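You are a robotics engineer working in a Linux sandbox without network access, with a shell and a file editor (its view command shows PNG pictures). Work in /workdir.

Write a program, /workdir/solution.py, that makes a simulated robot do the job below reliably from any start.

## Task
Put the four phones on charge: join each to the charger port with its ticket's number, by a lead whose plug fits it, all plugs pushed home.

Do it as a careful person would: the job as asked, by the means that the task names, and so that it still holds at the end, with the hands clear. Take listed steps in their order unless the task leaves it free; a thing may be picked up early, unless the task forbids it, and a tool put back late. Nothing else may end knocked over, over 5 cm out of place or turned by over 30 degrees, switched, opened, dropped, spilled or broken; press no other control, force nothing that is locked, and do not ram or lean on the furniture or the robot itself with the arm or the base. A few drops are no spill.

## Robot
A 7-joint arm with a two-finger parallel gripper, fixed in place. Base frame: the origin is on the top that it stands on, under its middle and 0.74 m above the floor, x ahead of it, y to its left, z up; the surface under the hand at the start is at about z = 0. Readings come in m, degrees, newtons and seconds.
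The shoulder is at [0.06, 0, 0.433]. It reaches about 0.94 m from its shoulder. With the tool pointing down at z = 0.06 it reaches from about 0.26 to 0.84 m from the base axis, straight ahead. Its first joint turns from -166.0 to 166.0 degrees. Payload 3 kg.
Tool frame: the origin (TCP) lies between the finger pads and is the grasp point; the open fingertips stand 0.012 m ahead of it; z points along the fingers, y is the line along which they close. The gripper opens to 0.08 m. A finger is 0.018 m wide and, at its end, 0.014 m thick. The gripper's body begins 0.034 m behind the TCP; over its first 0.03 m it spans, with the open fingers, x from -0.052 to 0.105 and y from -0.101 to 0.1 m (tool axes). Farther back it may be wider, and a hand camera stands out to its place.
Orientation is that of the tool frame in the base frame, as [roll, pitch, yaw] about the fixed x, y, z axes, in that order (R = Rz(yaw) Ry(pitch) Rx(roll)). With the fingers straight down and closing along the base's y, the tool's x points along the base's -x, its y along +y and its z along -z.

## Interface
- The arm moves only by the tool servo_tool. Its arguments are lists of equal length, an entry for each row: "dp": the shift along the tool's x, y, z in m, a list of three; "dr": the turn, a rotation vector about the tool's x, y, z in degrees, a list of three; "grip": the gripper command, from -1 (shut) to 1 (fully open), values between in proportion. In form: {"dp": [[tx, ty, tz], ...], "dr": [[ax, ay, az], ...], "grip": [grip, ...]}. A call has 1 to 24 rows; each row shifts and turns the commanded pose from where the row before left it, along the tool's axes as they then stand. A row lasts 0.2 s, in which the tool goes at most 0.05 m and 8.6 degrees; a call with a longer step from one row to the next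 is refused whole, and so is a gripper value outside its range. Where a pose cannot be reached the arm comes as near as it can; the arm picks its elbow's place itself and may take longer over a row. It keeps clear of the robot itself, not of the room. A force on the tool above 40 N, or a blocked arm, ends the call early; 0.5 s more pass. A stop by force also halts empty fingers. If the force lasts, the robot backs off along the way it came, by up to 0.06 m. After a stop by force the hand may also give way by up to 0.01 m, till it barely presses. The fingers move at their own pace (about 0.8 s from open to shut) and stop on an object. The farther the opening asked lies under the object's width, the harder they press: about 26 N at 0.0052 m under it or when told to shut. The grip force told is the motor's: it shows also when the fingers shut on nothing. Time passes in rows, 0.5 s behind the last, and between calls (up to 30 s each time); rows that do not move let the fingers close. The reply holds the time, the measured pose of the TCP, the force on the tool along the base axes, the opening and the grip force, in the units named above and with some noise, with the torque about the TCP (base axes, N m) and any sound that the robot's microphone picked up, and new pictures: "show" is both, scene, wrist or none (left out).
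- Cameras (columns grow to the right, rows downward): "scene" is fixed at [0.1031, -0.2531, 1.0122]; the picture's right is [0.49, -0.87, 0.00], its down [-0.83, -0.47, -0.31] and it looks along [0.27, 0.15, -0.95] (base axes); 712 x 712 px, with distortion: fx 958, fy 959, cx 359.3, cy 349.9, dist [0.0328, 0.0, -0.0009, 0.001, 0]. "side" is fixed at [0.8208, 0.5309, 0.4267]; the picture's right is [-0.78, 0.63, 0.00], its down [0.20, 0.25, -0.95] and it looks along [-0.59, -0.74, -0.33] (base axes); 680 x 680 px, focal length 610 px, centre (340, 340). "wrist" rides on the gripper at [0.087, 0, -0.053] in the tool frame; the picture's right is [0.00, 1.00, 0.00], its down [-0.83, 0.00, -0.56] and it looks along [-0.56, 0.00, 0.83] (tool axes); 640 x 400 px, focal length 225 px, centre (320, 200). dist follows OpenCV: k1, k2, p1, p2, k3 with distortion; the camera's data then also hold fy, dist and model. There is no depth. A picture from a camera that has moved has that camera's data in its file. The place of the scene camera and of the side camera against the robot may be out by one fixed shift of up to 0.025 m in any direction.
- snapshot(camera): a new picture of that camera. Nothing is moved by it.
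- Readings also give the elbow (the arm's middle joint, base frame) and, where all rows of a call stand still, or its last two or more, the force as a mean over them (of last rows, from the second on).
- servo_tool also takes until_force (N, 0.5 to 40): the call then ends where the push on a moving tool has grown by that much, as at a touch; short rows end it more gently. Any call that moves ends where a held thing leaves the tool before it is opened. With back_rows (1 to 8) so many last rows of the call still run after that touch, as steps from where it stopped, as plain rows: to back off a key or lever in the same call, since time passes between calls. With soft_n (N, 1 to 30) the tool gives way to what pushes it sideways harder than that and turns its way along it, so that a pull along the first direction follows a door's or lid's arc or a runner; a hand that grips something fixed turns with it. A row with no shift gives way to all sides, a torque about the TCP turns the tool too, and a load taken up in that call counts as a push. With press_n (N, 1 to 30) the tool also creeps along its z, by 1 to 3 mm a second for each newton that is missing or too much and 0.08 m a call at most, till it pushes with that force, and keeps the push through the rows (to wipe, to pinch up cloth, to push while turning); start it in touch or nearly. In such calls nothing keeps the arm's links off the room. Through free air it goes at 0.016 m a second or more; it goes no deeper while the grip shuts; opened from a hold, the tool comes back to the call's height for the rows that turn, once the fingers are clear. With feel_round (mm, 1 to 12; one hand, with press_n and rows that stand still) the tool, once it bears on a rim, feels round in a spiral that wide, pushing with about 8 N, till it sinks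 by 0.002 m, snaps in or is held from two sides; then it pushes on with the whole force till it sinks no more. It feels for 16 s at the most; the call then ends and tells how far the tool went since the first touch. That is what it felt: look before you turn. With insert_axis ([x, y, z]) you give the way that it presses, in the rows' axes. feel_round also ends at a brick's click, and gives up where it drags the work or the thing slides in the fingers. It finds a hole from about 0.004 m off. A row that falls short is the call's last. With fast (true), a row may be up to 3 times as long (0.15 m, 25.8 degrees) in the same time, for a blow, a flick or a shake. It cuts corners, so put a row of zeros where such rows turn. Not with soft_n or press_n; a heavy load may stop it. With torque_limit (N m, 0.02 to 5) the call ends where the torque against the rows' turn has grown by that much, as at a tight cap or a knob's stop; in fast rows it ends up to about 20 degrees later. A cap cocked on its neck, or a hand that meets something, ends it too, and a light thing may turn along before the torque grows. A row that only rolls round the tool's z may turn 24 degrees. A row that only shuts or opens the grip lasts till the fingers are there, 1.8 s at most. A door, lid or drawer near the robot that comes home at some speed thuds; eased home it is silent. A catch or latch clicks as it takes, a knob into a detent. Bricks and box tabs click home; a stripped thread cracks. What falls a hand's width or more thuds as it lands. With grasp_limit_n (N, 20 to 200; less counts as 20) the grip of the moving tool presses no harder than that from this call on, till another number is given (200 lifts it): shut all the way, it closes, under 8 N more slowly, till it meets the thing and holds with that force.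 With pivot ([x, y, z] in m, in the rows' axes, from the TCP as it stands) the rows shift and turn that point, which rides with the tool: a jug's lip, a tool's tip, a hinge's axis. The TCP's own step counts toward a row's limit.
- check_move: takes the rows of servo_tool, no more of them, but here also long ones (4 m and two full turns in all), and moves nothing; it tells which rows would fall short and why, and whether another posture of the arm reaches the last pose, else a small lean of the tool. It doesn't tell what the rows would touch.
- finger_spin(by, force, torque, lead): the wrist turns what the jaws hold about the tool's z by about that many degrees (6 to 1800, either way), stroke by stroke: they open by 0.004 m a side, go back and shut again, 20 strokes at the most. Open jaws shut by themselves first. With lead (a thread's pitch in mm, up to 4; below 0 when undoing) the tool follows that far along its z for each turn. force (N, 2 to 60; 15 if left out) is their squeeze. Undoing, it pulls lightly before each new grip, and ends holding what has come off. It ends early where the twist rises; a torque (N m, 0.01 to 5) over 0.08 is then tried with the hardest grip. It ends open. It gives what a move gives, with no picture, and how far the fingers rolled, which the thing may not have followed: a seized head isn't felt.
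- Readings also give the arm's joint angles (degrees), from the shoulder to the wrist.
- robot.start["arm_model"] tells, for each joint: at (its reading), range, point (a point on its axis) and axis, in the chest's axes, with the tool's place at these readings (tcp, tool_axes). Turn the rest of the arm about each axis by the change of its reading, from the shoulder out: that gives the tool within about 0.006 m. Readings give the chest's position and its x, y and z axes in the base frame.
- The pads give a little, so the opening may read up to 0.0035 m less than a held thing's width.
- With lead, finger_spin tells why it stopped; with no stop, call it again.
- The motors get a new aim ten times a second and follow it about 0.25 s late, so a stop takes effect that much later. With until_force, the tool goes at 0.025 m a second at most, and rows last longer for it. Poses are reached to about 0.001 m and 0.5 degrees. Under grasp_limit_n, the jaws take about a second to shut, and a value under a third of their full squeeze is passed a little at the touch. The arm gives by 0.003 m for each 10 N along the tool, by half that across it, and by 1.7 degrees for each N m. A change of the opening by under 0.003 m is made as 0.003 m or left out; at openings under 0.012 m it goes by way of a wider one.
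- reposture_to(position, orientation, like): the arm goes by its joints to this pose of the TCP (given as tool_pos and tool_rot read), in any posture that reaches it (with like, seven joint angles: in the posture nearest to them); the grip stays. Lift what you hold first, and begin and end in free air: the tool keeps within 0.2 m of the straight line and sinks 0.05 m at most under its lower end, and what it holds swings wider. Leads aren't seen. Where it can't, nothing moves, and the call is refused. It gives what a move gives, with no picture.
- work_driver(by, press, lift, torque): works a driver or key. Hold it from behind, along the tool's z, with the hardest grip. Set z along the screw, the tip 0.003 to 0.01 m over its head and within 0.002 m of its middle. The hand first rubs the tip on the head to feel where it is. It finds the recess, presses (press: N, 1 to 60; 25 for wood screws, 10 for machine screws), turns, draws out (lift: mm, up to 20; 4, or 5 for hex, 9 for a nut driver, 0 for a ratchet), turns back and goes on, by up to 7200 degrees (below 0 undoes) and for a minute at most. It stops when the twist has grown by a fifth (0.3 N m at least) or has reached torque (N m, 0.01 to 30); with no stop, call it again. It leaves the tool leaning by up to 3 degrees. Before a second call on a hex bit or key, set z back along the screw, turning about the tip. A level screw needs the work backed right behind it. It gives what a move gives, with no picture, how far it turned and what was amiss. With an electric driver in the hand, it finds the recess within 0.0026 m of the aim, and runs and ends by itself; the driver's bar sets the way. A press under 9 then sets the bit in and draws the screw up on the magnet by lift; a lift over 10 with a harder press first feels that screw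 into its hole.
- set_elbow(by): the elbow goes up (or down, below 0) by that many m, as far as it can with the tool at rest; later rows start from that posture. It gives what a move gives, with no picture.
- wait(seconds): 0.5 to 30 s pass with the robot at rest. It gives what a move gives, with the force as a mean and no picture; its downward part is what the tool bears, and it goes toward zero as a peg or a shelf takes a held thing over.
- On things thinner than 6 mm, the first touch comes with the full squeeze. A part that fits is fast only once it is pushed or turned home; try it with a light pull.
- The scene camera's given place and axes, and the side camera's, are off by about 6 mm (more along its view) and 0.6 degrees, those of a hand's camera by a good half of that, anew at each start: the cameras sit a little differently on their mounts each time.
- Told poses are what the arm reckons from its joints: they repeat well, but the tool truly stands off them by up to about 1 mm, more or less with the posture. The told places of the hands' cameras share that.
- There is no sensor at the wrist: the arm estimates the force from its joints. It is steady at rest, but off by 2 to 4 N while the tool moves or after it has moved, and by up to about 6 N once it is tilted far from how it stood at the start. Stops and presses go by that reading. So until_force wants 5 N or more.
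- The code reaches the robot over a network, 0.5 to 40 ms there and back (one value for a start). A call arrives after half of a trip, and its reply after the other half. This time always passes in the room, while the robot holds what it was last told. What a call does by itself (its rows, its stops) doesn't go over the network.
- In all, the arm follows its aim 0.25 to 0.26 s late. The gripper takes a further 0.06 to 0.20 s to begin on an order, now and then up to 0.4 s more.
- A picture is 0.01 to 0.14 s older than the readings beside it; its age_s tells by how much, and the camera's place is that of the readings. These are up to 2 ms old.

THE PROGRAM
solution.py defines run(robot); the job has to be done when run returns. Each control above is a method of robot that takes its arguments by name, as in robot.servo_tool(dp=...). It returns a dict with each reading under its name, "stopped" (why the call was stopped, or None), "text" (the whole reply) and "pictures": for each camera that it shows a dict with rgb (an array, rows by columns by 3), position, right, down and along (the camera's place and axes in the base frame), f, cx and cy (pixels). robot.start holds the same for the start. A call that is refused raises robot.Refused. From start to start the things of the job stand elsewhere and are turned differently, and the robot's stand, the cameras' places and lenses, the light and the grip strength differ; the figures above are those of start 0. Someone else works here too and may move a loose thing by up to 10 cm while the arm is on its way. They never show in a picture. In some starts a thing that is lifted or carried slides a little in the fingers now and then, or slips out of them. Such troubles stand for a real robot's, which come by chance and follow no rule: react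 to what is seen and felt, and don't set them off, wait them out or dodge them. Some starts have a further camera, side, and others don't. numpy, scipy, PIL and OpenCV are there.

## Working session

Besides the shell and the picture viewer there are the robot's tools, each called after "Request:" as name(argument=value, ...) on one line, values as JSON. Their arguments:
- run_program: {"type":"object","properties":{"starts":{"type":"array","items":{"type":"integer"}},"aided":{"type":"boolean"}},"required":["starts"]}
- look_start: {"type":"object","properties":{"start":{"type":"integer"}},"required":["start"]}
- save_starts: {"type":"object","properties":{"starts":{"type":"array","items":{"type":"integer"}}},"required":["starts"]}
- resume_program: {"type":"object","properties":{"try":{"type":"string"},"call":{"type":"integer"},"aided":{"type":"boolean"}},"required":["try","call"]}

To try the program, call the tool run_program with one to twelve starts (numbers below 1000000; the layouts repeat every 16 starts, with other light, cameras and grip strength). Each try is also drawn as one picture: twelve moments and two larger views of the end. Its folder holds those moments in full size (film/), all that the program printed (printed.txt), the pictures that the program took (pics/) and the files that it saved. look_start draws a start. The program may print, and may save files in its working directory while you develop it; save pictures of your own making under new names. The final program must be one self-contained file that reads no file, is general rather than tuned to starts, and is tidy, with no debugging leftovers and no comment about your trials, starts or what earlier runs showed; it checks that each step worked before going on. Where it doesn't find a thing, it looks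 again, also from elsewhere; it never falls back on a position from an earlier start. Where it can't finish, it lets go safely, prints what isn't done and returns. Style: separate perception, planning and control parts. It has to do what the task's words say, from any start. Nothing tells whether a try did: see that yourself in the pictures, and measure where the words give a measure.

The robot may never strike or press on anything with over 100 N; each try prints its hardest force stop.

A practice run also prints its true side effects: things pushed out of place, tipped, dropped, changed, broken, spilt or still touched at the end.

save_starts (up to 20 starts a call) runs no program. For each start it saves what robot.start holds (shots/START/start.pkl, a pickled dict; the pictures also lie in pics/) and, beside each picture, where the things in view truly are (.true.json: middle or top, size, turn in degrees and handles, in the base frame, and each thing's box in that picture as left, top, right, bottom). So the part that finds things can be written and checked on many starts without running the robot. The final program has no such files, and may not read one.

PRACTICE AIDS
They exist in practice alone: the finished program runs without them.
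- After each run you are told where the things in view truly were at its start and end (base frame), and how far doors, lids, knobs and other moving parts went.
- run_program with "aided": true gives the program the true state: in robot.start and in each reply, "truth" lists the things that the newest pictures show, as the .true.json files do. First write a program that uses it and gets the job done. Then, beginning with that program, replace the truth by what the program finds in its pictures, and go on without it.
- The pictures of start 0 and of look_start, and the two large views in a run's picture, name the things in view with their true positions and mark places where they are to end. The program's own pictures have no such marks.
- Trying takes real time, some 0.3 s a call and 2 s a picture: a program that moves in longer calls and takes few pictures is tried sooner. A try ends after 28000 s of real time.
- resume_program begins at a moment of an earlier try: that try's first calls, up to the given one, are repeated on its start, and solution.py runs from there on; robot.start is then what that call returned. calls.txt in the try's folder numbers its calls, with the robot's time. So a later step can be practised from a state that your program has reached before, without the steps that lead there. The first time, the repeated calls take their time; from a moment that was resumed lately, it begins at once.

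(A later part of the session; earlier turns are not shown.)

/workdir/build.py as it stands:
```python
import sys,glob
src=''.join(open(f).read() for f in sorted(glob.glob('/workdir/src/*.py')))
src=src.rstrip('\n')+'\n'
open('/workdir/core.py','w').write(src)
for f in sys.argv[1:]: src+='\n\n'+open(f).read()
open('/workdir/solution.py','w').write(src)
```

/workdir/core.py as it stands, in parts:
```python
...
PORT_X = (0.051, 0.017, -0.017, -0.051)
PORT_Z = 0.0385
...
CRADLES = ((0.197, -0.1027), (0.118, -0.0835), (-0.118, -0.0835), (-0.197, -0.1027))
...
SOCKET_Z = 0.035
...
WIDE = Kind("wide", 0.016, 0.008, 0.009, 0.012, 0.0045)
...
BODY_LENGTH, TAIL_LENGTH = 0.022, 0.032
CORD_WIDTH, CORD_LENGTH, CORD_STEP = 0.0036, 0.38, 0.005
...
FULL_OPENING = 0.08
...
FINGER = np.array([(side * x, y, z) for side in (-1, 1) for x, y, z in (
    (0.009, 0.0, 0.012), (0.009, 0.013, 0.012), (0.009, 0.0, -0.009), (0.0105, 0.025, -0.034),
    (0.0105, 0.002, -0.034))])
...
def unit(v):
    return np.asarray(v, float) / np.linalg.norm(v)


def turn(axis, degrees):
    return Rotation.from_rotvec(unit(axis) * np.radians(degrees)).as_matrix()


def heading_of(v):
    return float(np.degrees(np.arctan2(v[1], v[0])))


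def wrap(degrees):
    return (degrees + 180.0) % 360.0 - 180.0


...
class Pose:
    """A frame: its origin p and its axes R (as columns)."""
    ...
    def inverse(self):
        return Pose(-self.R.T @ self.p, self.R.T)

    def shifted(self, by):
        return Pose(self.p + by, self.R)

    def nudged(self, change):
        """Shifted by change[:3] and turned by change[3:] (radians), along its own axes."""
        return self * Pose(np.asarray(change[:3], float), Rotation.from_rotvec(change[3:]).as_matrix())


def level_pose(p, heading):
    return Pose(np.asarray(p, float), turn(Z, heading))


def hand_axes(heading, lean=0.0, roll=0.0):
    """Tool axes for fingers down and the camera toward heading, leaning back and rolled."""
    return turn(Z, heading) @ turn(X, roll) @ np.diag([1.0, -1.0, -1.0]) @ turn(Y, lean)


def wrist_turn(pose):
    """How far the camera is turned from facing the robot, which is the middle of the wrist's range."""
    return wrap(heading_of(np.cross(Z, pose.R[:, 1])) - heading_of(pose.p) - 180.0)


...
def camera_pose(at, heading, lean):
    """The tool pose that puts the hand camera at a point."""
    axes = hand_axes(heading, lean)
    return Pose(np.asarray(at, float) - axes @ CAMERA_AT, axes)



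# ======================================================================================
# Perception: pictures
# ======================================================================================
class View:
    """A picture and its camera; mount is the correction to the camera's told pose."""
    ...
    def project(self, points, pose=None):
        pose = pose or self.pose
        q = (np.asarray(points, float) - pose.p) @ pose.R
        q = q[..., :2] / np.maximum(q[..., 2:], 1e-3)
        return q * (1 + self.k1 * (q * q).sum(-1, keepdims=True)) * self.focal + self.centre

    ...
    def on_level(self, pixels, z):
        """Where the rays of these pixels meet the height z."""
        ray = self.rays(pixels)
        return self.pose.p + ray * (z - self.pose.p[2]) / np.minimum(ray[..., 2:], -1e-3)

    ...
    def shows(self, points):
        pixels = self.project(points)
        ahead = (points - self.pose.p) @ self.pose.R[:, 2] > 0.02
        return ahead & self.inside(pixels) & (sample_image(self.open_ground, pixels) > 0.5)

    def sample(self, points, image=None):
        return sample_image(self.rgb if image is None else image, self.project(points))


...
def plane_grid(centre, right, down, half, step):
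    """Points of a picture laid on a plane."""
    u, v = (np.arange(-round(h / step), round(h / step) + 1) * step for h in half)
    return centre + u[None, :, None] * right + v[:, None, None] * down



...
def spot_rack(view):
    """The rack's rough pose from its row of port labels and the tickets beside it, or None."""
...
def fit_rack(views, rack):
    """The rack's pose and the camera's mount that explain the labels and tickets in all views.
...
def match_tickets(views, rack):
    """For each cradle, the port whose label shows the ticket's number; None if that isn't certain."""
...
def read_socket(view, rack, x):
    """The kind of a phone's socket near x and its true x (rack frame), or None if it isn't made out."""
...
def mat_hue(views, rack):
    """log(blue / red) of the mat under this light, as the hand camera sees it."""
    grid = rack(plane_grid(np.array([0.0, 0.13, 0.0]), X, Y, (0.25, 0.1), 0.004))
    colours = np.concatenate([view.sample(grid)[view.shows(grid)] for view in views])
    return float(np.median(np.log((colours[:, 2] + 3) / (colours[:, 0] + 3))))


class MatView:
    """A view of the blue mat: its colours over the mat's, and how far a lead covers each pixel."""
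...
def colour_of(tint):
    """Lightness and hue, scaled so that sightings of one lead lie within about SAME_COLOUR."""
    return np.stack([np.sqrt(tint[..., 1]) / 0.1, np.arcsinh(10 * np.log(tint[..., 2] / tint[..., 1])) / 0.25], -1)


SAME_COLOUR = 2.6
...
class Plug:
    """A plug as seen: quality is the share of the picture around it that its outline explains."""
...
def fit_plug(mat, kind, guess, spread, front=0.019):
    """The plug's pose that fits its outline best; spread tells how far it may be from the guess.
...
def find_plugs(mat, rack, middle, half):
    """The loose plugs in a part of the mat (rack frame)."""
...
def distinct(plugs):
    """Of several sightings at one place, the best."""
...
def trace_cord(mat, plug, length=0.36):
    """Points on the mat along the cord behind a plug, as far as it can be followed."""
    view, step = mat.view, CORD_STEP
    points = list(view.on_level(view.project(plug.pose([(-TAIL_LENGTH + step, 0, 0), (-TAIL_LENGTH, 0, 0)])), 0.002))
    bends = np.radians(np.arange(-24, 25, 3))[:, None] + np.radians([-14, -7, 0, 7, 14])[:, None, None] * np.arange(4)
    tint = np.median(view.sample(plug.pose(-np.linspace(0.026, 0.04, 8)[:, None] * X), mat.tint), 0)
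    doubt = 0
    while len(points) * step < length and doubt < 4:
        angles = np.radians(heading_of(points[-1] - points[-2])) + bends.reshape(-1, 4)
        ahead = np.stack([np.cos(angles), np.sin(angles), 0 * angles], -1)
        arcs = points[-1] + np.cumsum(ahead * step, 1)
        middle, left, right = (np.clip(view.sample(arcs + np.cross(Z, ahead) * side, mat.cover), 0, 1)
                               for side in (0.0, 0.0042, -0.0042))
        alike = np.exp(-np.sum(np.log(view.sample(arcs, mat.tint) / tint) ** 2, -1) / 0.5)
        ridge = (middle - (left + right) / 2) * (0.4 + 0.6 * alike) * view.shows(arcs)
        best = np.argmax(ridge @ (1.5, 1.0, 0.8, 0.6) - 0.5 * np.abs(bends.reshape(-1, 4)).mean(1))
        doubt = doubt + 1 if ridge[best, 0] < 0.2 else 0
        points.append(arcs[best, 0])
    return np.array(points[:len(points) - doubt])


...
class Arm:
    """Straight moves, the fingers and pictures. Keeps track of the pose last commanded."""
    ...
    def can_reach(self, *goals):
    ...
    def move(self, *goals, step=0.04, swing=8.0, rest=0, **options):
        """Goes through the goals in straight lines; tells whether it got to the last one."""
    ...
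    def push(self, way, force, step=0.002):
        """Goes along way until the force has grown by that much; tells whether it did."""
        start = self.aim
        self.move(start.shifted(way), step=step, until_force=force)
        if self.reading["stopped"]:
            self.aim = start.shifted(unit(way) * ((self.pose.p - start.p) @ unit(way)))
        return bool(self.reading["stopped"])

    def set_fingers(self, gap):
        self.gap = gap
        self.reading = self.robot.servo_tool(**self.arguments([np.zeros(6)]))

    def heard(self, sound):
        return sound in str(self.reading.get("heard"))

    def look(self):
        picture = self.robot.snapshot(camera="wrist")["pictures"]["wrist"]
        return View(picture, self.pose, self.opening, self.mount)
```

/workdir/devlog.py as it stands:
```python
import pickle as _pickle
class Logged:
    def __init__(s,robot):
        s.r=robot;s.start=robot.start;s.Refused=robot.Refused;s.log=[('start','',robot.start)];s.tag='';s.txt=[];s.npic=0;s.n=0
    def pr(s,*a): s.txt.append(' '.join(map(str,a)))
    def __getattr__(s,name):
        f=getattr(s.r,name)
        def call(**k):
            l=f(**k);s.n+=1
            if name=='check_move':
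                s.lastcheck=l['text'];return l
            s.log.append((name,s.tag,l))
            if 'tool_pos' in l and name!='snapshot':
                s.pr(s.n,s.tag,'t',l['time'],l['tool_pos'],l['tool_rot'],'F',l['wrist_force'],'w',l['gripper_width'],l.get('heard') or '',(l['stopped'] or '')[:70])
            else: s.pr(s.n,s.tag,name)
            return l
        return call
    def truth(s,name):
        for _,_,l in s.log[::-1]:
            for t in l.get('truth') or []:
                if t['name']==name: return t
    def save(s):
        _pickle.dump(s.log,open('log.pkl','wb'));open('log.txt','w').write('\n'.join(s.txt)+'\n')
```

View /workdir/dbg/a.png

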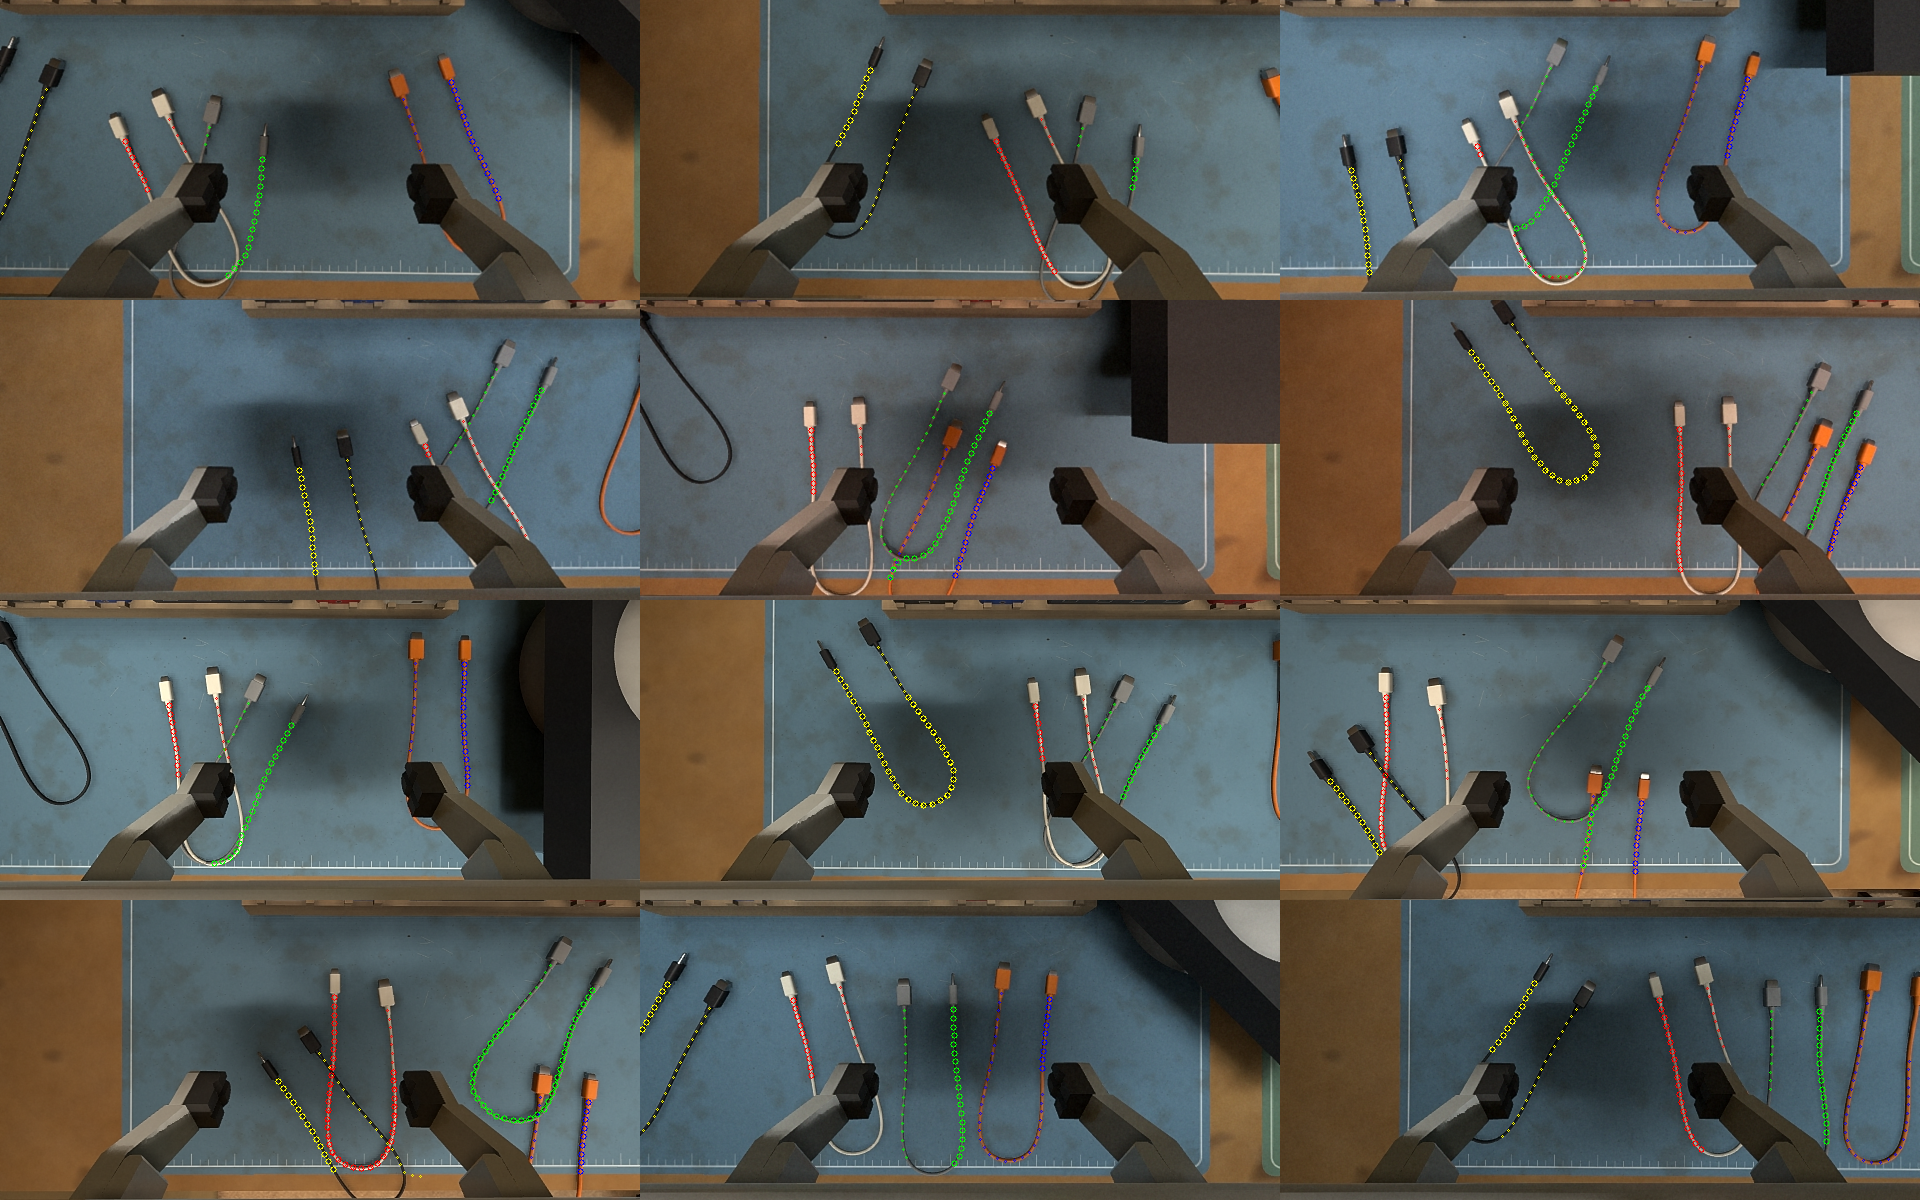

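```bash
cd /workdir && python3 - <<'E'
s=open('src/d_plugs.py').read()
s=s.replace('''    tint = np.median(view.sample(plug.pose(-np.linspace(0.026, 0.04, 8)[:, None] * X), mat.tint), 0)
''','''    colour = colour_of(np.median(view.sample(plug.pose(-np.linspace(0.026, 0.04, 8)[:, None] * X), mat.tint), 0))
''')
s=s.replace('''        alike = np.exp(-np.sum(np.log(view.sample(arcs, mat.tint) / tint) ** 2, -1) / 0.5)
        ridge = (middle - (left + right) / 2) * (0.4 + 0.6 * alike) * view.shows(arcs)
''','''        alike = np.exp(-np.sum((colour_of(view.sample(arcs, mat.tint)) - colour) ** 2, -1) / SAME_COLOUR ** 2)
        ridge = (middle - (left + right) / 3) * (0.05 + 0.95 * alike) * view.shows(arcs)
''').replace('ridge[best, 0] < 0.2 ','ridge[best, 0] < 0.18 ').replace('doubt < 4','doubt < 5')
open('src/d_plugs.py','w').write(s)
E
cat > src/e_plan.py <<'E'
# ======================================================================================
# Planning: which plug goes where, and in which order
# ======================================================================================

@dataclass(eq=False)
class Socket:
    """A charger port or a phone's socket. roll is what the hand needs to get there past the robot's plate."""
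    name: str
    kind: Kind
    place: np.ndarray
    roll: float = 0.0

    def seat(self, rack):
        """The pose of a plug that is home in it."""
        return rack * level_pose(self.place, -90.0)


@dataclass(eq=False)
class End:
    """One plug of a lead: where it was last seen, where it belongs and where it sits."""
    colour: np.ndarray
    kind: Kind
    seen: Plug = None
    other: "End" = None
    socket: Socket = None
    sits_in: Socket = None
    turns: int = 0

    def matches(self, plug):
        return plug.kind is self.kind and np.linalg.norm(plug.colour - self.colour) < SAME_COLOUR


def sort_into_leads(plugs, kinds):
    """The phone ends of the leads, one for each of the kinds, from sightings; None if a lead is missing."""
    groups = []
    for plug in sorted(distinct(plugs), key=lambda plug: -plug.quality):
        group = min(groups, key=lambda group: np.linalg.norm(group[0].colour - plug.colour), default=None)
        if group is None or np.linalg.norm(group[0].colour - plug.colour) > SAME_COLOUR:
            groups.append([plug])
        elif len(group) == 1 and (group[0].kind is WIDE) != (plug.kind is WIDE):
            group.append(plug)
    groups = sorted(groups, key=lambda group: -sum(plug.quality for plug in group))[:len(kinds)]
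    if len(groups) < len(kinds):
        return None
    ends = []
    clash = [[any(plug.kind not in (WIDE, kind) for plug in group) for kind in kinds] for group in groups]
    for row, column in zip(*linear_sum_assignment(clash)):
        if clash[row][column]:
            return None
        colour = np.mean([plug.colour for plug in groups[row]], 0)
        small, wide = (End(colour, kind, next((plug for plug in groups[row] if plug.kind is kind), None))
                       for kind in (kinds[column], WIDE))
        small.other, wide.other = wide, small
        ends.append(small)
    return ends


def helper_for(phone, phones):
    """A socket of the same kind, in easy reach, that can hold a plug while the hand takes a new grip."""
    return next((other for other in phones if other.kind is phone.kind and other.roll == 0), None)


def share_out(ends, phones, ports, rack):
    """Gives each lead a phone that it fits and that phone's port, and returns all plugs in working order."""
    def way(end, *sockets):
        stops = [(end.seen or end.other.seen).middle] + [rack(socket.place) for socket in sockets if socket]
        return np.linalg.norm(np.diff(stops, axis=0), axis=1).sum()

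    cost = np.array([[way(end, phone.roll and helper_for(phone, phones), phone) ** 2 + way(end.other, port) ** 2
                      + 100 * (end.kind is not phone.kind) for phone, port in zip(phones, ports)] for end in ends])
    for row, column in zip(*linear_sum_assignment(cost)):
        ends[row].socket, ends[row].other.socket = phones[column], ports[column]
    # A rolled hand sweeps low past the neighbouring sockets, so those plugs go first.
    rolled = sorted((end for end in ends if end.socket.roll), key=lambda end: rack(end.socket.place)[0])
    plain = sorted((end for end in ends if not end.socket.roll), key=lambda end: way(end, end.socket))
    return rolled + [end.other for end in rolled] + [each for end in plain for each in (end.other, end)]


# ======================================================================================
# Planning: room for the hand, grips, and places on the mat
# ======================================================================================

def box_points(low, high, spacing=0.017):
    axes = [np.linspace(a, b, max(2, int(np.ceil((b - a) / spacing)) + 1)) for a, b in zip(low, high)]
    return np.array(list(itertools.product(*axes)))


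HAND_POINTS = np.vstack([box_points((-0.018, -0.101, -0.09), (0.018, 0.101, -0.034)),
                         box_points((-0.052, -0.02, -0.07), (-0.02, 0.02, -0.034)),
                         box_points((0.07, -0.016, -0.07), (0.105, 0.016, -0.038))])
ROBOT_PLATE = ((-0.3, -0.13, 0.06), (0.14, 0.21, 0.1))
RACK_BOXES = (((-0.245, -0.16, 0.0), (0.245, 0.008, 0.028)), ((-0.24, -0.15, 0.0), (0.24, 0.0, 0.043)),
              ((-0.07, -0.085, 0.0), (0.07, 0.0, 0.065)))
TOUCH_GAP = 0.001


def gap_to(points, box):
    return np.linalg.norm(np.maximum(np.maximum(box[0] - points, points - box[1]), 0), axis=1).min()


def has_room(hand, opening, rack, taken):
    """Whether the hand stands clear of the robot's plate, the mat, the rack and the plugs in it."""
    body = hand(HAND_POINTS)
    finger = np.vstack([FINGER, box_points((-0.009, 0, -0.009), (0.009, 0.014, 0.012), 0.007)]) + Y * opening / 2
    points = rack.inverse()(np.vstack([body, hand(finger), hand(finger * (1, -1, 1))]))
    plugs = [(socket.place - (0.008, 0.0, 0.012), socket.place + (0.008, 0.045, 0.005)) for socket in taken]
    return (gap_to(body, ROBOT_PLATE) > 0.007 and body[:, 2].min() > 0.011
            and all(gap_to(points, box) > 0.003 for box in (*RACK_BOXES, *plugs)))


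def fingertip_drop(lean):
    return 0.012 * np.cos(np.radians(lean)) + 0.009 * abs(np.sin(np.radians(lean)))


def hand_on_mat(point, heading, lean):
    """The hand over a point, with its fingertips just on the mat."""
    return Pose(np.array([point[0], point[1], fingertip_drop(lean)]), hand_axes(heading, lean))


@dataclass
class Grip:
    """A way to take hold of something on the mat; held is the thing's pose in the tool frame."""
    hand: Pose
    opening: float
    lean: float
    cost: float
    held: Pose = None
    along: int = 0


def finger_clutter(mat, point, heading, skew, width, opening):
    """The share of the ground under the two fingers on which some other cord or plug lies."""
    ahead, aside = np.meshgrid(np.arange(-0.011, 0.0111, 0.001), np.arange(0.0, opening / 2 + 0.0155, 0.001))
    shares = []
    for side in (-1, 1):
        offsets = np.stack([ahead, side * aside, 0 * ahead], -1)
        offsets = offsets[np.abs(offsets @ turn(Z, -skew)[:, 1]) > width / 2 + 0.002]
        points = level_pose([point[0], point[1], 0.003], heading)(offsets)
        shares.append(np.mean(np.where(mat.view.shows(points), mat.view.sample(points, mat.cover) > 0.6, 0.2)))
    return max(shares)


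def plug_grips(mat, plug, rack, taken):
    """Grips on a lying plug's body, with the camera toward its tip; the best first."""
    kind, grips = plug.kind, []
    for lean, skew in itertools.product((8, 20, 32), (0, -14, 14, -28, 28)):
        back = 0.012 * np.sin(np.radians(lean)) + 0.009 * np.cos(np.radians(lean)) + 0.003
        point, heading = plug.pose(-X * back), heading_of(plug.pose.R[:, 0]) + skew
        opening = kind.width + 0.007 + BODY_LENGTH * abs(np.sin(np.radians(skew)))
        hand = hand_on_mat(point, heading, lean)
        clutter = finger_clutter(mat, point, heading, skew, kind.width, opening)
        if clutter < 0.05 and abs(wrist_turn(hand)) < 160 and has_room(hand, opening, rack, taken):
            lying = level_pose([point[0], point[1], kind.thickness / 2], heading) * level_pose(X * back, 0.0)
            grips.append(Grip(hand, opening, lean, lean / 20 + abs(skew) / 14 + 30 * clutter, hand.inverse() * lying))
    return sorted(grips, key=lambda grip: grip.cost)


def cord_grips(mat, cord, usable, rack, taken):
    """Pinches of a traced cord at its usable points; the best first."""
    grips = []
    for along in usable[::2]:
        run = heading_of(cord[max(along - 2, 0)] - cord[min(along + 2, len(cord) - 1)])
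        for skew in (0, -22, 22, -42, 42):
            opening = 0.013 + 0.02 * abs(np.tan(np.radians(skew)))
            clutter = finger_clutter(mat, cord[along], run + skew, skew, 0.0055, opening)
            for flip, lean in itertools.product((0, 180), (6, 25, -12)) if clutter < 0.05 else ():
                hand = hand_on_mat(cord[along], run + skew + flip, lean)
                if abs(wrist_turn(hand)) < 155 and has_room(hand, opening, rack, taken):
                    cost = along / 10 + abs(skew) / 22 + abs(lean - 6) / 20 + flip / 180 + 30 * clutter
                    grips.append(Grip(hand, opening, lean, cost, along=along))
    return sorted(grips, key=lambda grip: grip.cost)


def tail_grip(roll):
    """The rolled hand's pose, in a plug's frame, for holding it by its round strain relief."""
    axes = hand_axes(0.0, 10.0, roll)
    return Pose(-X * (TAIL_LENGTH + 0.0005) - axes[:, 2] * 0.0065, axes)


class Ground:
    """What lies where on the mat in front of the rack, as last seen."""

    def __init__(self, rack):
        self.rack = rack
        self.grid = plane_grid(np.array([0.02, 0.14, 0.002]), X, Y, (0.4, 0.2), 0.002)
        self.covered = np.full(self.grid.shape[:2], 0.3)

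    def update(self, mat):
        points = self.rack(self.grid)
        seen = mat.view.shows(points)
        self.covered[seen] = mat.view.sample(points, mat.cover)[seen] > 0.6

    def spots(self):
        """Places where a plug could be laid and taken up again, and how crowded each is."""
        crowding = ndimage.gaussian_filter(self.covered, 9)[::8, ::8]
        grid = self.grid[::8, ::8]
        good = (grid[..., 1] > 0.075) & (grid[..., 1] < 0.25) & (grid[..., 0] < 0.32) & (self.rack(grid)[..., 0] > 0.31)
        return self.rack(grid[good]), crowding[good]

    def free_spot(self, near, anchor=None):
        """A clear place close to near, and within the cord's length of anchor."""
        spots, crowding = self.spots()
        cost = 6 * crowding + np.linalg.norm(spots - near, axis=1)
        if anchor is not None:
            cost += np.linalg.norm(spots - anchor, axis=1) > CORD_LENGTH - 0.11
        return spots[np.argmin(cost)]

    def tows(self, chain, anchor, slack):
        """Places to draw the chain's last point to, so that its first comes to lie well; the best first.

        The last point must stay within slack of anchor.
        """
        spots, crowding = self.spots()
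        ways = np.linalg.norm(spots - chain[-1], axis=1)
        keep = (ways > 0.04) & (ways < 0.26) & (True if anchor is None else np.linalg.norm(spots - anchor, axis=1) < slack)
        goals, chains = spots[keep], np.repeat(chain[None], keep.sum(), 0)
        links = np.linalg.norm(np.diff(chain, axis=0), axis=1)
        for share in np.linspace(0, 1, 30):
            chains[:, -1] = chain[-1] + (goals - chain[-1]) * share
            for k in range(len(chain) - 2, -1, -1):
                link = chains[:, k] - chains[:, k + 1]
                length = np.linalg.norm(link, axis=1, keepdims=True) + 1e-9
                chains[:, k] = chains[:, k + 1] + link * np.minimum(links[k] / length, 1)
        gaps = np.linalg.norm(chains[:, :1] - spots, axis=2)
        cost = 6 * crowding[gaps.argmin(1)] + 3 * crowding[keep] + 8 * gaps.min(1) + ways[keep]
        return goals[np.argsort(cost)]


E
cat > src/h_job.py <<'E'
# ======================================================================================
# The job
# ======================================================================================

class GiveUp(Exception):
    """The job can't go on."""


TRAVEL_HEIGHT = 0.105
SEARCH = np.array([(0, 0), (0, 0), (0, -1.3), (1.2, 0), (-1.2, 0), (0, 1.3), (0, -2.5)]) / 1000


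class Job:
    def __init__(self, robot):
        self.robot, self.arm = robot, Arm(robot)
        self.rack = self.hue = self.ground = None
        self.phones, self.ends = [], []

    @property
    def taken(self):
        return [end.sits_in for end in self.ends if end.sits_in]

    # ---- Getting about and looking

    def route(self, goal):
        """Up, across and down to the goal."""
        here = self.arm.aim
        return [pose.shifted(Z * (TRAVEL_HEIGHT - pose.p[2])) for pose in (here, goal)
                if pose.p[2] < TRAVEL_HEIGHT - 0.005] + [goal]

    def travel(self, *options):
        """Goes to the first of the poses that can be reached; tells whether there was one."""
        for goal in options:
            if self.arm.can_reach(*self.route(goal)) and self.arm.move(*self.route(goal), rest=1):
                return True
        return False

    def look_from(self, at, yaw=0.0, lean=34.0):
        """A picture from a place in the rack frame, or from as near to it as the arm gets."""
        self.arm.gap = FULL_OPENING
        pose = self.rack * camera_pose(at, yaw - 90.0, lean)
        inward = unit((0.5, 0.0, 0.3) - pose.p)
        self.travel(*(pose.shifted(inward * back) for back in (0.0, 0.03, 0.06, 0.1, 0.16)))
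        return self.arm.look()

    def look_at_mat(self, x, y, height):
        mat = MatView(self.look_from((x, y, height)), self.hue)
        self.ground.update(mat)
        return mat

    def plugs_in(self, mat):
        under = self.rack.inverse()(mat.view.pose.p)
        plugs = find_plugs(mat, self.rack, under[:2], (0.95 * under[2], 0.7 * under[2]))
        seats = [socket.seat(self.rack)(-X * BODY_LENGTH / 2) for socket in self.taken]
        shadows = [mat.view.on_level(mat.view.project(seat), 0.004) for seat in seats]
        return [plug for plug in plugs if all(np.linalg.norm(plug.middle - shadow) > 0.014 for shadow in shadows)]

    # ---- Taking stock

    def find_rack(self):
        pictures = self.robot.start["pictures"]
        views = (View(pictures[name]) for name in ("wrist", "scene", "side") if name in pictures)
        for view in itertools.chain(views, self.wide_views()):
            rack = spot_rack(view)
            if rack is not None:
                self.rack = rack
                rack = spot_rack(self.look_from((0.0, -0.02, 0.26)))
            if rack is not None:
                self.rack = rack
                return
        raise GiveUp("the charger was not found")

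    def wide_views(self):
        for azimuth in (0, 35, -35, 70, -70):
            if self.travel(camera_pose(turn(Z, azimuth) @ (0.42, 0.0, 0.45), azimuth + 180.0, 34.0)):
                yield self.arm.look()
                yield View(self.robot.snapshot(camera="scene")["pictures"]["scene"])

    def read_rack(self):
        """Measures the rack and the camera's mount, and returns the phones' sockets and their ports."""
        views, sides = [self.arm.look()], {}
        for shift in (0.0, 0.025, -0.02):
            views.append(self.look_from((0.1 + shift, -0.04, 0.2 + shift), -60.0, 25.0))
            views.append(self.look_from((-0.04 - shift, -0.04, 0.2 + shift), 30.0, 25.0))
            for side in (-1, 1):
                sides[side] = self.socket_view(side * 0.157, shift)
                views.append(sides[side])
            self.rack, self.arm.mount, count, error = fit_rack(views, self.rack)
            numbers = match_tickets(views, self.rack)
            sockets = [read_socket(sides[np.sign(x)], self.rack, x) for x, _ in CRADLES]
            if count >= 14 and error < 0.2 and numbers is not None and all(sockets):
                phones = [Socket(f"the phone with ticket {number + 1}", kind, np.array([x, 0.0, SOCKET_Z]))
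                          for number, (kind, x) in zip(numbers, sockets)]
                return phones, [Socket(f"port {number + 1}", WIDE, np.array([PORT_X[number], 0.0, PORT_Z]))
                                for number in numbers]
        raise GiveUp("the tickets or the sockets could not be read")

    def socket_view(self, x, shift=0.0):
        return self.look_from((np.clip(x, -0.11, 0.14), 0.1 + shift, 0.17 + abs(shift)), 0.0, 52.0)

    def roll_for(self, socket):
        """The least roll of the hand with which it gets to a socket."""
        seat = socket.seat(self.rack).shifted(-X * 0.002)
        if any(self.can_serve(socket, lean) for lean in (8, 20, 32)):
            return 0.0
        away = -np.sign(self.rack.R[0, 0])
        for roll in (22, 28, 32, 35, 38):
            if self.arm.can_reach(*self.route(seat * tail_grip(away * roll))):
                return away * roll
        return away * 38

    def can_serve(self, socket, lean):
        """Whether the hand, holding a plug by its body at this lean, can push it into the socket."""
        hand = socket.seat(self.rack) * Pose(np.array([-0.011, 0.0, 0.01]), hand_axes(0.0, lean))
        return self.arm.can_reach(*self.route(hand.shifted(-X * 0.002)))

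    def find_leads(self):
        views = [self.look_from((x, 0.1, 0.26)) for x in (0.17, -0.1)]
        self.hue, self.ground = mat_hue(views, self.rack), Ground(self.rack)
        mats, plugs, ends = [MatView(view, self.hue) for view in views], [], None
        further = (self.look_at_mat(x, y, 0.22) for y in (0.07, 0.19) for x in (-0.17, 0.04, 0.25))
        for count, mat in enumerate(itertools.chain(mats, further)):
            self.ground.update(mat)
            plugs += self.plugs_in(mat)
            ends = sort_into_leads(plugs, [phone.kind for phone in self.phones])
            if count and ends and all(end.seen and end.other.seen for end in ends):
                break
        if not ends:
            raise GiveUp("a fitting lead was not found for every phone")
        return ends

    def find(self, end):
        """A fresh close view of a loose plug: the view and the plug, or two Nones."""
        places = [(x, y, 0.26) for y in (0.09, 0.2) for x in (-0.13, 0.04, 0.2)]
        if end.seen:
            last = self.rack.inverse()(end.seen.middle)
            places.sort(key=lambda place: np.hypot(place[0] - last[0], place[1] - last[1]))
            places.insert(0, (last[0], last[1] + 0.01, 0.2))
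        for _ in range(9):
            if not places:
                break
            x, y, height = places.pop(0)
            mat = self.look_at_mat(x, y, height)
            plugs = self.plugs_in(mat)
            for other in self.ends:
                options = [plug for plug in plugs if other.matches(plug) and self.owner(plug) is other]
                other.seen = max(options, key=lambda plug: plug.quality, default=other.seen)
            if any(plug is end.seen for plug in plugs):
                found = self.rack.inverse()(end.seen.middle)
                if height < 0.21 and np.hypot(found[0] - x, found[1] - y) < 0.06:
                    return mat, end.seen
                places.insert(0, (found[0], found[1] + 0.01, 0.2))
        return None, None

    def owner(self, plug):
        """The end whose kind and colour this plug has."""
        return min((end for end in self.ends if end.kind is plug.kind),
                   key=lambda end: np.linalg.norm(end.colour - plug.colour))

    # ---- Taking up and laying down

    def touch_mat(self, hand):
        """Lowers the hand from above this pose till the fingertips touch; gives the height of the touch over it."""
        self.arm.move(hand.shifted(Z * 0.012), step=0.02)
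        self.arm.push(-Z * 0.018, 6.0, step=0.0018)
        return self.arm.aim.p[2] - hand.p[2]

    def take(self, grips, width, clearance):
        """Closes the fingers with the first grip in reach; gives it if they hold something that wide."""
        for grip in grips[:12]:
            route = self.route(grip.hand.shifted(Z * 0.03))
            if not self.arm.can_reach(*route, grip.hand):
                continue
            self.arm.gap = grip.opening
            if not self.arm.move(*route):
                return None
            level = self.touch_mat(grip.hand)
            self.arm.move(self.arm.aim.shifted(Z * clearance))
            if level < 0.0045:
                self.arm.set_fingers(0.0)
                if width[0] < self.arm.opening < width[1]:
                    return grip
            self.let_go(grip.opening)
            return None
        return None

    def let_go(self, opening, way=Z):
        self.arm.set_fingers(opening)
        self.arm.move(self.arm.aim.shifted(way * 0.025), step=0.015)

    def holds(self, width):
        return abs(self.arm.opening - width) < 0.002

    def pick(self, end, grips):
        """Takes a plug off the mat; gives its pose in the tool frame, or None."""
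        grip = self.take(grips, (end.kind.width - 0.0022, end.kind.width + 0.0008), TOUCH_GAP)
        if grip is None:
            return None
        hand = self.arm.aim
        self.arm.move(hand.shifted(Z * 0.01), hand.shifted(Z * 0.04 - unit(hand.R[:, 0] * (1, 1, 0)) * 0.015), step=0.012)
        return grip.held.shifted(-hand.R.T @ Z * TOUCH_GAP)

    def lay_down(self, end):
        """Lays the plug in the fingers on a clear part of the mat, pointing at the rack."""
        anchor = self.rack(end.other.sits_in.place) if end.other.sits_in else None
        spot = self.ground.free_spot(self.arm.aim.p * (1, 1, 0), anchor)
        hand = hand_on_mat(spot, heading_of(-self.rack.R[:, 1]), 12.0)
        height = max(self.arm.aim.p[2], 0.07)
        self.arm.move(self.arm.aim.shifted(Z * (height - self.arm.aim.p[2])),
                      hand.shifted(Z * (height - hand.p[2]) - self.rack.R[:, 1] * 0.015), step=0.025)
        self.touch_mat(hand.shifted(Z * 0.003))
        self.let_go(end.kind.width + 0.01)
        end.seen = Plug(end.kind, self.rack * level_pose(self.rack.inverse()(spot), -90.0))

    def tow(self, end, plug):
        """Draws a plug that can't be taken as it lies (or, with None, isn't in sight) to a better place by its cord."""
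        start = plug or (Plug(end.other.kind, end.other.sits_in.seat(self.rack)) if end.other.sits_in
                         else self.find(end.other)[1])
        if start is None:
            return
        anchor = self.rack(end.other.sits_in.place) if end.other.sits_in else None
        for behind, aside, height in ((0.07, 0.0, 0.2), (0.16, 0.0, 0.24), (0.2, 0.07, 0.3), (0.2, -0.07, 0.3)):
            x, y, _ = self.rack.inverse()(start.pose((-behind, aside, 0.0)))
            mat = self.look_at_mat(x, y + 0.02, height)
            cord = trace_cord(mat, start)
            cord = cord if plug else cord[:15:-1]
            grips = cord_grips(mat, cord, np.arange(1, len(cord) - 1), self.rack, self.taken)
            grips = [grip for grip in grips[:25] if self.arm.can_reach(*self.route(grip.hand))][:1]
            if grips:
                break
        else:
            return
        along = grips[0].along
        chain = np.vstack([plug.middle * (1, 1, 0) + Z * 0.002, cord[:along + 1]]) if plug else cord[:along + 1]
        slack = (CORD_LENGTH - along * CORD_STEP if plug else (len(cord) + 16 - along) * CORD_STEP) - 0.05
        if not self.take(grips, (0.0012, 0.0075), 0.0004):
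            return
        raised = self.arm.aim.shifted(Z * 0.025)
        for spot in self.ground.tows(chain, anchor, slack)[:12]:
            swing = wrap(heading_of(chain[-1] - spot) - heading_of(chain[0] - chain[-1])) if along < 12 else 0.0
            if plug and along < 12:
                swing = wrap(heading_of(-self.rack.R[:, 1]) - heading_of(chain[0] - chain[-1]))
            hand = Pose(np.array([spot[0], spot[1], grips[0].hand.p[2]]), turn(Z, swing) @ raised.R)
            middle = Pose((raised.p + hand.p + Z * 0.025) / 2, raised.R)
            if (has_room(hand, 0.02, self.rack, self.taken) and abs(wrist_turn(hand)) < 155
                    and self.arm.can_reach(raised, middle, hand.shifted(Z * 0.025), hand)):
                self.arm.move(raised, middle, hand.shifted(Z * 0.025), step=0.015)
                if end.seen:
                    towed = unit(chain[-1] - spot) * min(along * CORD_STEP + 0.02, np.linalg.norm(chain[0] - spot))
                    end.seen = Plug(end.kind, level_pose(spot + towed, heading_of(towed)))
                break
        self.arm.move(Pose(self.arm.aim.p * (1, 1, 0) + Z * (grips[0].hand.p[2] + 0.006), self.arm.aim.R), step=0.01)
        self.let_go(0.016)

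    # ---- Plugging

    def carry(self, held, socket):
        """Brings the plug in the fingers to a place in front of a socket; tells whether it got there."""
        gate = socket.seat(self.rack).nudged([-0.05, 0, 0, 0, 0, 0]) * held.inverse()
        here = self.arm.aim
        low = min(hand(HAND_POINTS)[:, 2].min() - hand.p[2] for hand in (here, gate))
        height = max(0.062, 0.055 - low)
        out = self.rack.R[:, 1] * max(0.07 - self.rack.inverse()(here.p)[1], 0.0)
        for aside, rise in ((0.0, 0.0), (0.07, 0.0), (0.07, 0.05)):
            up, over = (hand.shifted(Z * (height + rise - hand.p[2])) for hand in (here, gate))
            path = [up, up.shifted(out + X * aside), over.shifted(self.rack.R[:, 1] * 0.01), over]
            if self.arm.can_reach(*path, gate):
                return self.arm.move(*path, step=0.025, swing=6.0, rest=1)
        return False

    def measure_held(self, end, held):
        """The pose in the tool frame of the plug in the fingers, or None if it isn't where it should be."""
        view = self.arm.look()
        plug = fit_plug(MatView(view, self.hue), end.kind, view.tool * held, (0.002, 0.001, 0.0, 0.0, 0.0, 0.0))
        seen = view.tool.inverse() * plug.pose
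        return seen if plug.quality > 0.6 and np.linalg.norm(seen.p - held.p) < 0.003 else None

    def plug_in(self, end, held, socket):
        """Feels for the socket and pushes the plug home; tells whether it is."""
        arm, seat, width = self.arm, socket.seat(self.rack), self.arm.opening
        inward, tip = seat.R[:, 0], end.kind.tip_length

        def left_to_go():
            return (seat.p - (arm.pose * held).p) @ inward

        for aside, up in SEARCH:
            ready = seat.nudged([-tip - 0.004, aside, up, 0, 0, 0]) * held.inverse()
            above = [ready.shifted(Z * (arm.aim.p[2] - ready.p[2]) - inward * 0.004)] if arm.aim.p[2] > ready.p[2] + 0.006 else []
            if not arm.move(*above, ready.shifted(-inward * 0.003), ready, step=0.012) or not self.holds(width):
                break
            arm.push(inward * (tip + 0.011), 6.0, step=0.0015)
            snapped = arm.heard("snap")
            for force in (19.0, 25.0):
                if tip - left_to_go() > 0.0021:
                    arm.push(inward * (left_to_go() + 0.014), force)
                    snapped = snapped or arm.heard("snap")
                    if left_to_go() < (0.0016 if snapped else 0.0):
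                        return True
            if snapped:
                return True
            arm.move(arm.aim.shifted(-inward * (tip + 0.006 - left_to_go())), step=0.006)
        arm.move(arm.aim.shifted(-inward * 0.025), step=0.01)
        return False

    def deliver(self, end, held, socket):
        """Carries the plug in the fingers to a socket and plugs it in, or else lays it down again."""
        width = self.arm.opening
        if self.carry(held, socket) and self.holds(width):
            held = self.measure_held(end, held)
            if held and self.plug_in(end, held, socket):
                end.sits_in = socket
                self.let_go(max(width, 0.009) + 0.005, unit(-self.arm.aim.R[:, 2] + self.rack.R[:, 1] * 0.05))
                return
        if self.arm.opening > 0.002:
            self.lay_down(end)
        else:
            end.seen = Plug(end.kind, level_pose(self.arm.aim.p * (1, 1, 0), 0.0))

    def draw_out(self, end):
        """Takes a plug out of the helper socket by its strain relief, with the hand rolled; gives its pose in the tool frame."""
        socket = end.sits_in
        self.recheck(socket)
        seat, grip = socket.seat(self.rack), tail_grip(end.socket.roll)
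        hand = seat * grip
        self.arm.gap = 0.02
        if not self.travel(hand.shifted(-hand.R[:, 2] * 0.025)):
            return None
        self.arm.move(hand, step=0.008, rest=1)
        self.arm.set_fingers(0.0)
        if not 0.003 < self.arm.opening < 0.0065:
            self.let_go(0.02, -hand.R[:, 2])
            return None
        held = self.arm.pose.inverse() * seat
        self.arm.move(hand.shifted(-seat.R[:, 0] * 0.03), step=0.004)
        end.sits_in = None
        return held

    def recheck(self, socket):
        pass

    def advance(self, end):
        """Does the next thing that brings a plug nearer to its socket."""
        if end.sits_in:
            held = self.draw_out(end)
            if held:
                self.deliver(end, held, end.socket)
            return
        socket = helper_for(end.socket, self.phones) if end.socket.roll else end.socket
        mat, plug = self.find(end)
        grips = plug_grips(mat, plug, self.rack, self.taken) if plug else []
        leans = {lean for lean in {grip.lean for grip in grips} if self.can_serve(socket, lean)}
        grips = [grip for grip in grips if grip.lean in leans]
        grips = next(([grip] for grip in grips[:10] if self.arm.can_reach(*self.route(grip.hand))), [])
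        if not grips:
            self.tow(end, plug)
            return
        held = self.pick(end, grips)
        if held:
            self.deliver(end, held, socket)

    def do(self):
        self.find_rack()
        self.phones, ports = self.read_rack()
        leads = self.find_leads()
        for phone in self.phones:
            phone.roll = self.roll_for(phone)
        self.ends = share_out(leads, self.phones, ports, self.rack)
        while todo := [end for end in self.ends if end.sits_in is not end.socket and end.turns < 8]:
            todo[0].turns += 1
            self.advance(todo[0])

    def stand_clear(self):
        self.arm.set_fingers(max(self.arm.gap, 0.022))
        self.arm.move(self.arm.aim.shifted(Z * max(0.2 - self.arm.aim.p[2], 0.01)))


def run(robot):
    job = Job(robot)
    try:
        job.do()
    except (GiveUp, robot.Refused) as reason:
        print(f"Stopped: {reason}.")
    job.stand_clear()
    undone = [end.socket.name for end in job.ends if end.sits_in is not end.socket]
    if undone or not job.ends:
        print("Not done: no plug is home in " + (", ".join(undone) or "any socket") + ".")
    else:
        print("All four phones are joined to their ports.")
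E
cat > dev.py <<'E'
_run=run
def _fmt(a):
    if isinstance(a,End): return f'End({a.kind.name},{np.round(a.colour,1).tolist()})'
    if isinstance(a,Socket): return a.name.replace('the phone with ticket','phone')
    if isinstance(a,Plug): return f'Plug({a.kind.name},{np.round(a.middle,4).tolist()},{heading_of(a.pose.R[:,0]):.0f},q{a.quality:.2f})'
    if isinstance(a,Pose): return f'P{np.round(a.p*1000,1).tolist()}'
    if isinstance(a,Grip): return f'Grip(lean {a.lean},h{heading_of(np.cross(Z,a.hand.R[:,1])):.0f},along {a.along},cost {a.cost:.1f})'
    if isinstance(a,(list,tuple)): return '['+','.join(_fmt(x) for x in a[:8])+']'
    if isinstance(a,(float,np.floating)): return f'{a:.4f}'
    if isinstance(a,MatView): return 'mat'
    return str(a)[:60]
def run(robot):
    r=Logged(robot);state=[]
    def wrapm(name):
        f=getattr(Job,name)
        def g(self,*a):
            old=r.tag;r.tag=name
            if name in('advance','tow','lay_down'): r.pr('>>',name,_fmt(a),'call',r.n,'t',self.arm.reading['time'])
            if name in ('measure_held','plug_in'): r.log.append(('state',name,dict(kind=a[0].kind.name,held=(a[1].p,a[1].R),hue=self.hue,mount=self.arm.mount,rack=(self.rack.p,self.rack.R),seat=a[2].place if len(a)>2 else None)))
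            if name=='advance': r.log.append(('state',name,dict(hue=self.hue,mount=self.arm.mount,rack=(self.rack.p,self.rack.R))))
            out=f(self,*a);r.tag=old
            if name not in('advance','tow','lay_down','carry') or out is False: r.pr('<<',name,_fmt(a) if name in('measure_held','roll_for','take') else '','=',_fmt(out))
            return out
        setattr(Job,name,g)
    for n in 'find_rack read_rack find_leads roll_for find touch_mat take lay_down tow carry measure_held plug_in draw_out advance'.split(): wrapm(n)
    try: _run(r)
    finally:
        for _,_,l in r.log:
            for c,p in list((l.get('pictures') or {}).items()):
                if c!='wrist': del l['pictures'][c]
        r.save()
E
python3 build.py devlog.py dev.py && python3 -m pyflakes core.py 2>/dev/null; python3 -c "import solution"
```

```text
(no output)
```

Request:
run_program(starts=[20], aided=true)

```text
start 20: the program ran to its end; ended at 2108 s after 1601 calls; force stops 3, the hardest at 40 N; side effects: none; picture: runs/008_start20/film.png
truly, at the start (base frame, m): black charging lead middle [0.697, 0.353, 0.002]; black wide plug middle [0.662, 0.235, 0.004], turned 176.0 degrees; black round plug middle [0.717, 0.229, 0.004], turned 176.0 degrees; white charging lead middle [0.508, 0.368, 0.002]; white wide plug middle [0.481, 0.248, 0.004], turned -179.0 degrees; white flat plug middle [0.537, 0.25, 0.004], turned -179.0 degrees; grey charging lead middle [0.324, 0.321, 0.002]; grey wide plug middle [0.371, 0.207, 0.004], turned -171.0 degrees; grey round plug middle [0.316, 0.196, 0.004], turned -171.0 degrees; orange charging lead middle [0.194, 0.396, 0.002]; orange wide plug middle [0.256, 0.29, 0.004], turned -163.0 degrees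; orange flat plug middle [0.202, 0.274, 0.004], turned -163.0 degrees; blue customer phone middle [0.558, 0.079, 0.035], turned 180.0 degrees; black customer phone middle [0.637, 0.066, 0.035], turned 180.0 degrees; red customer phone middle [0.322, 0.079, 0.035], turned 180.0 degrees; white customer phone middle [0.243, 0.066, 0.035], turned 180.0 degrees
truly, at the end (base frame, m): black charging lead middle [0.514, 0.312, 0.004]; black wide plug middle [0.564, 0.204, 0.005], turned -151.0 degrees; black round plug middle [0.442, 0.219, 0.004], turned 133.0 degrees; white charging lead middle [0.594, 0.277, 0.015]; white wide plug middle [0.505, 0.216, 0.004], turned -6.0 degrees; white flat plug middle [0.637, 0.148, 0.035], turned -180.0 degrees; grey charging lead middle [0.333, 0.29, 0.009]; grey wide plug middle [0.367, 0.208, 0.004], turned 163.0 degrees; grey round plug middle [0.322, 0.144, 0.035], turned -180.0 degrees; orange charging lead middle [0.517, 0.267, 0.029]; orange wide plug middle [0.423, 0.147, 0.039], turned 180.0 degrees; orange flat plug middle [0.665, 0.237, 0.006], turned -129.0 degrees; blue customer phone middle [0.558, 0.079, 0.035], turned 180.0 degrees; red customer phone middle [0.322, 0.079, 0.035], turned -180.0 degrees; black customer phone middle [0.637, 0.066, 0.035], turned 180.0 degrees; white customer phone middle [0.243, 0.066, 0.035], turned -180.0 degrees
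Not done: no plug is home in the phone with ticket 2, port 2, port 4, port 1, the phone with ticket 1, the phone with ticket 3.
```

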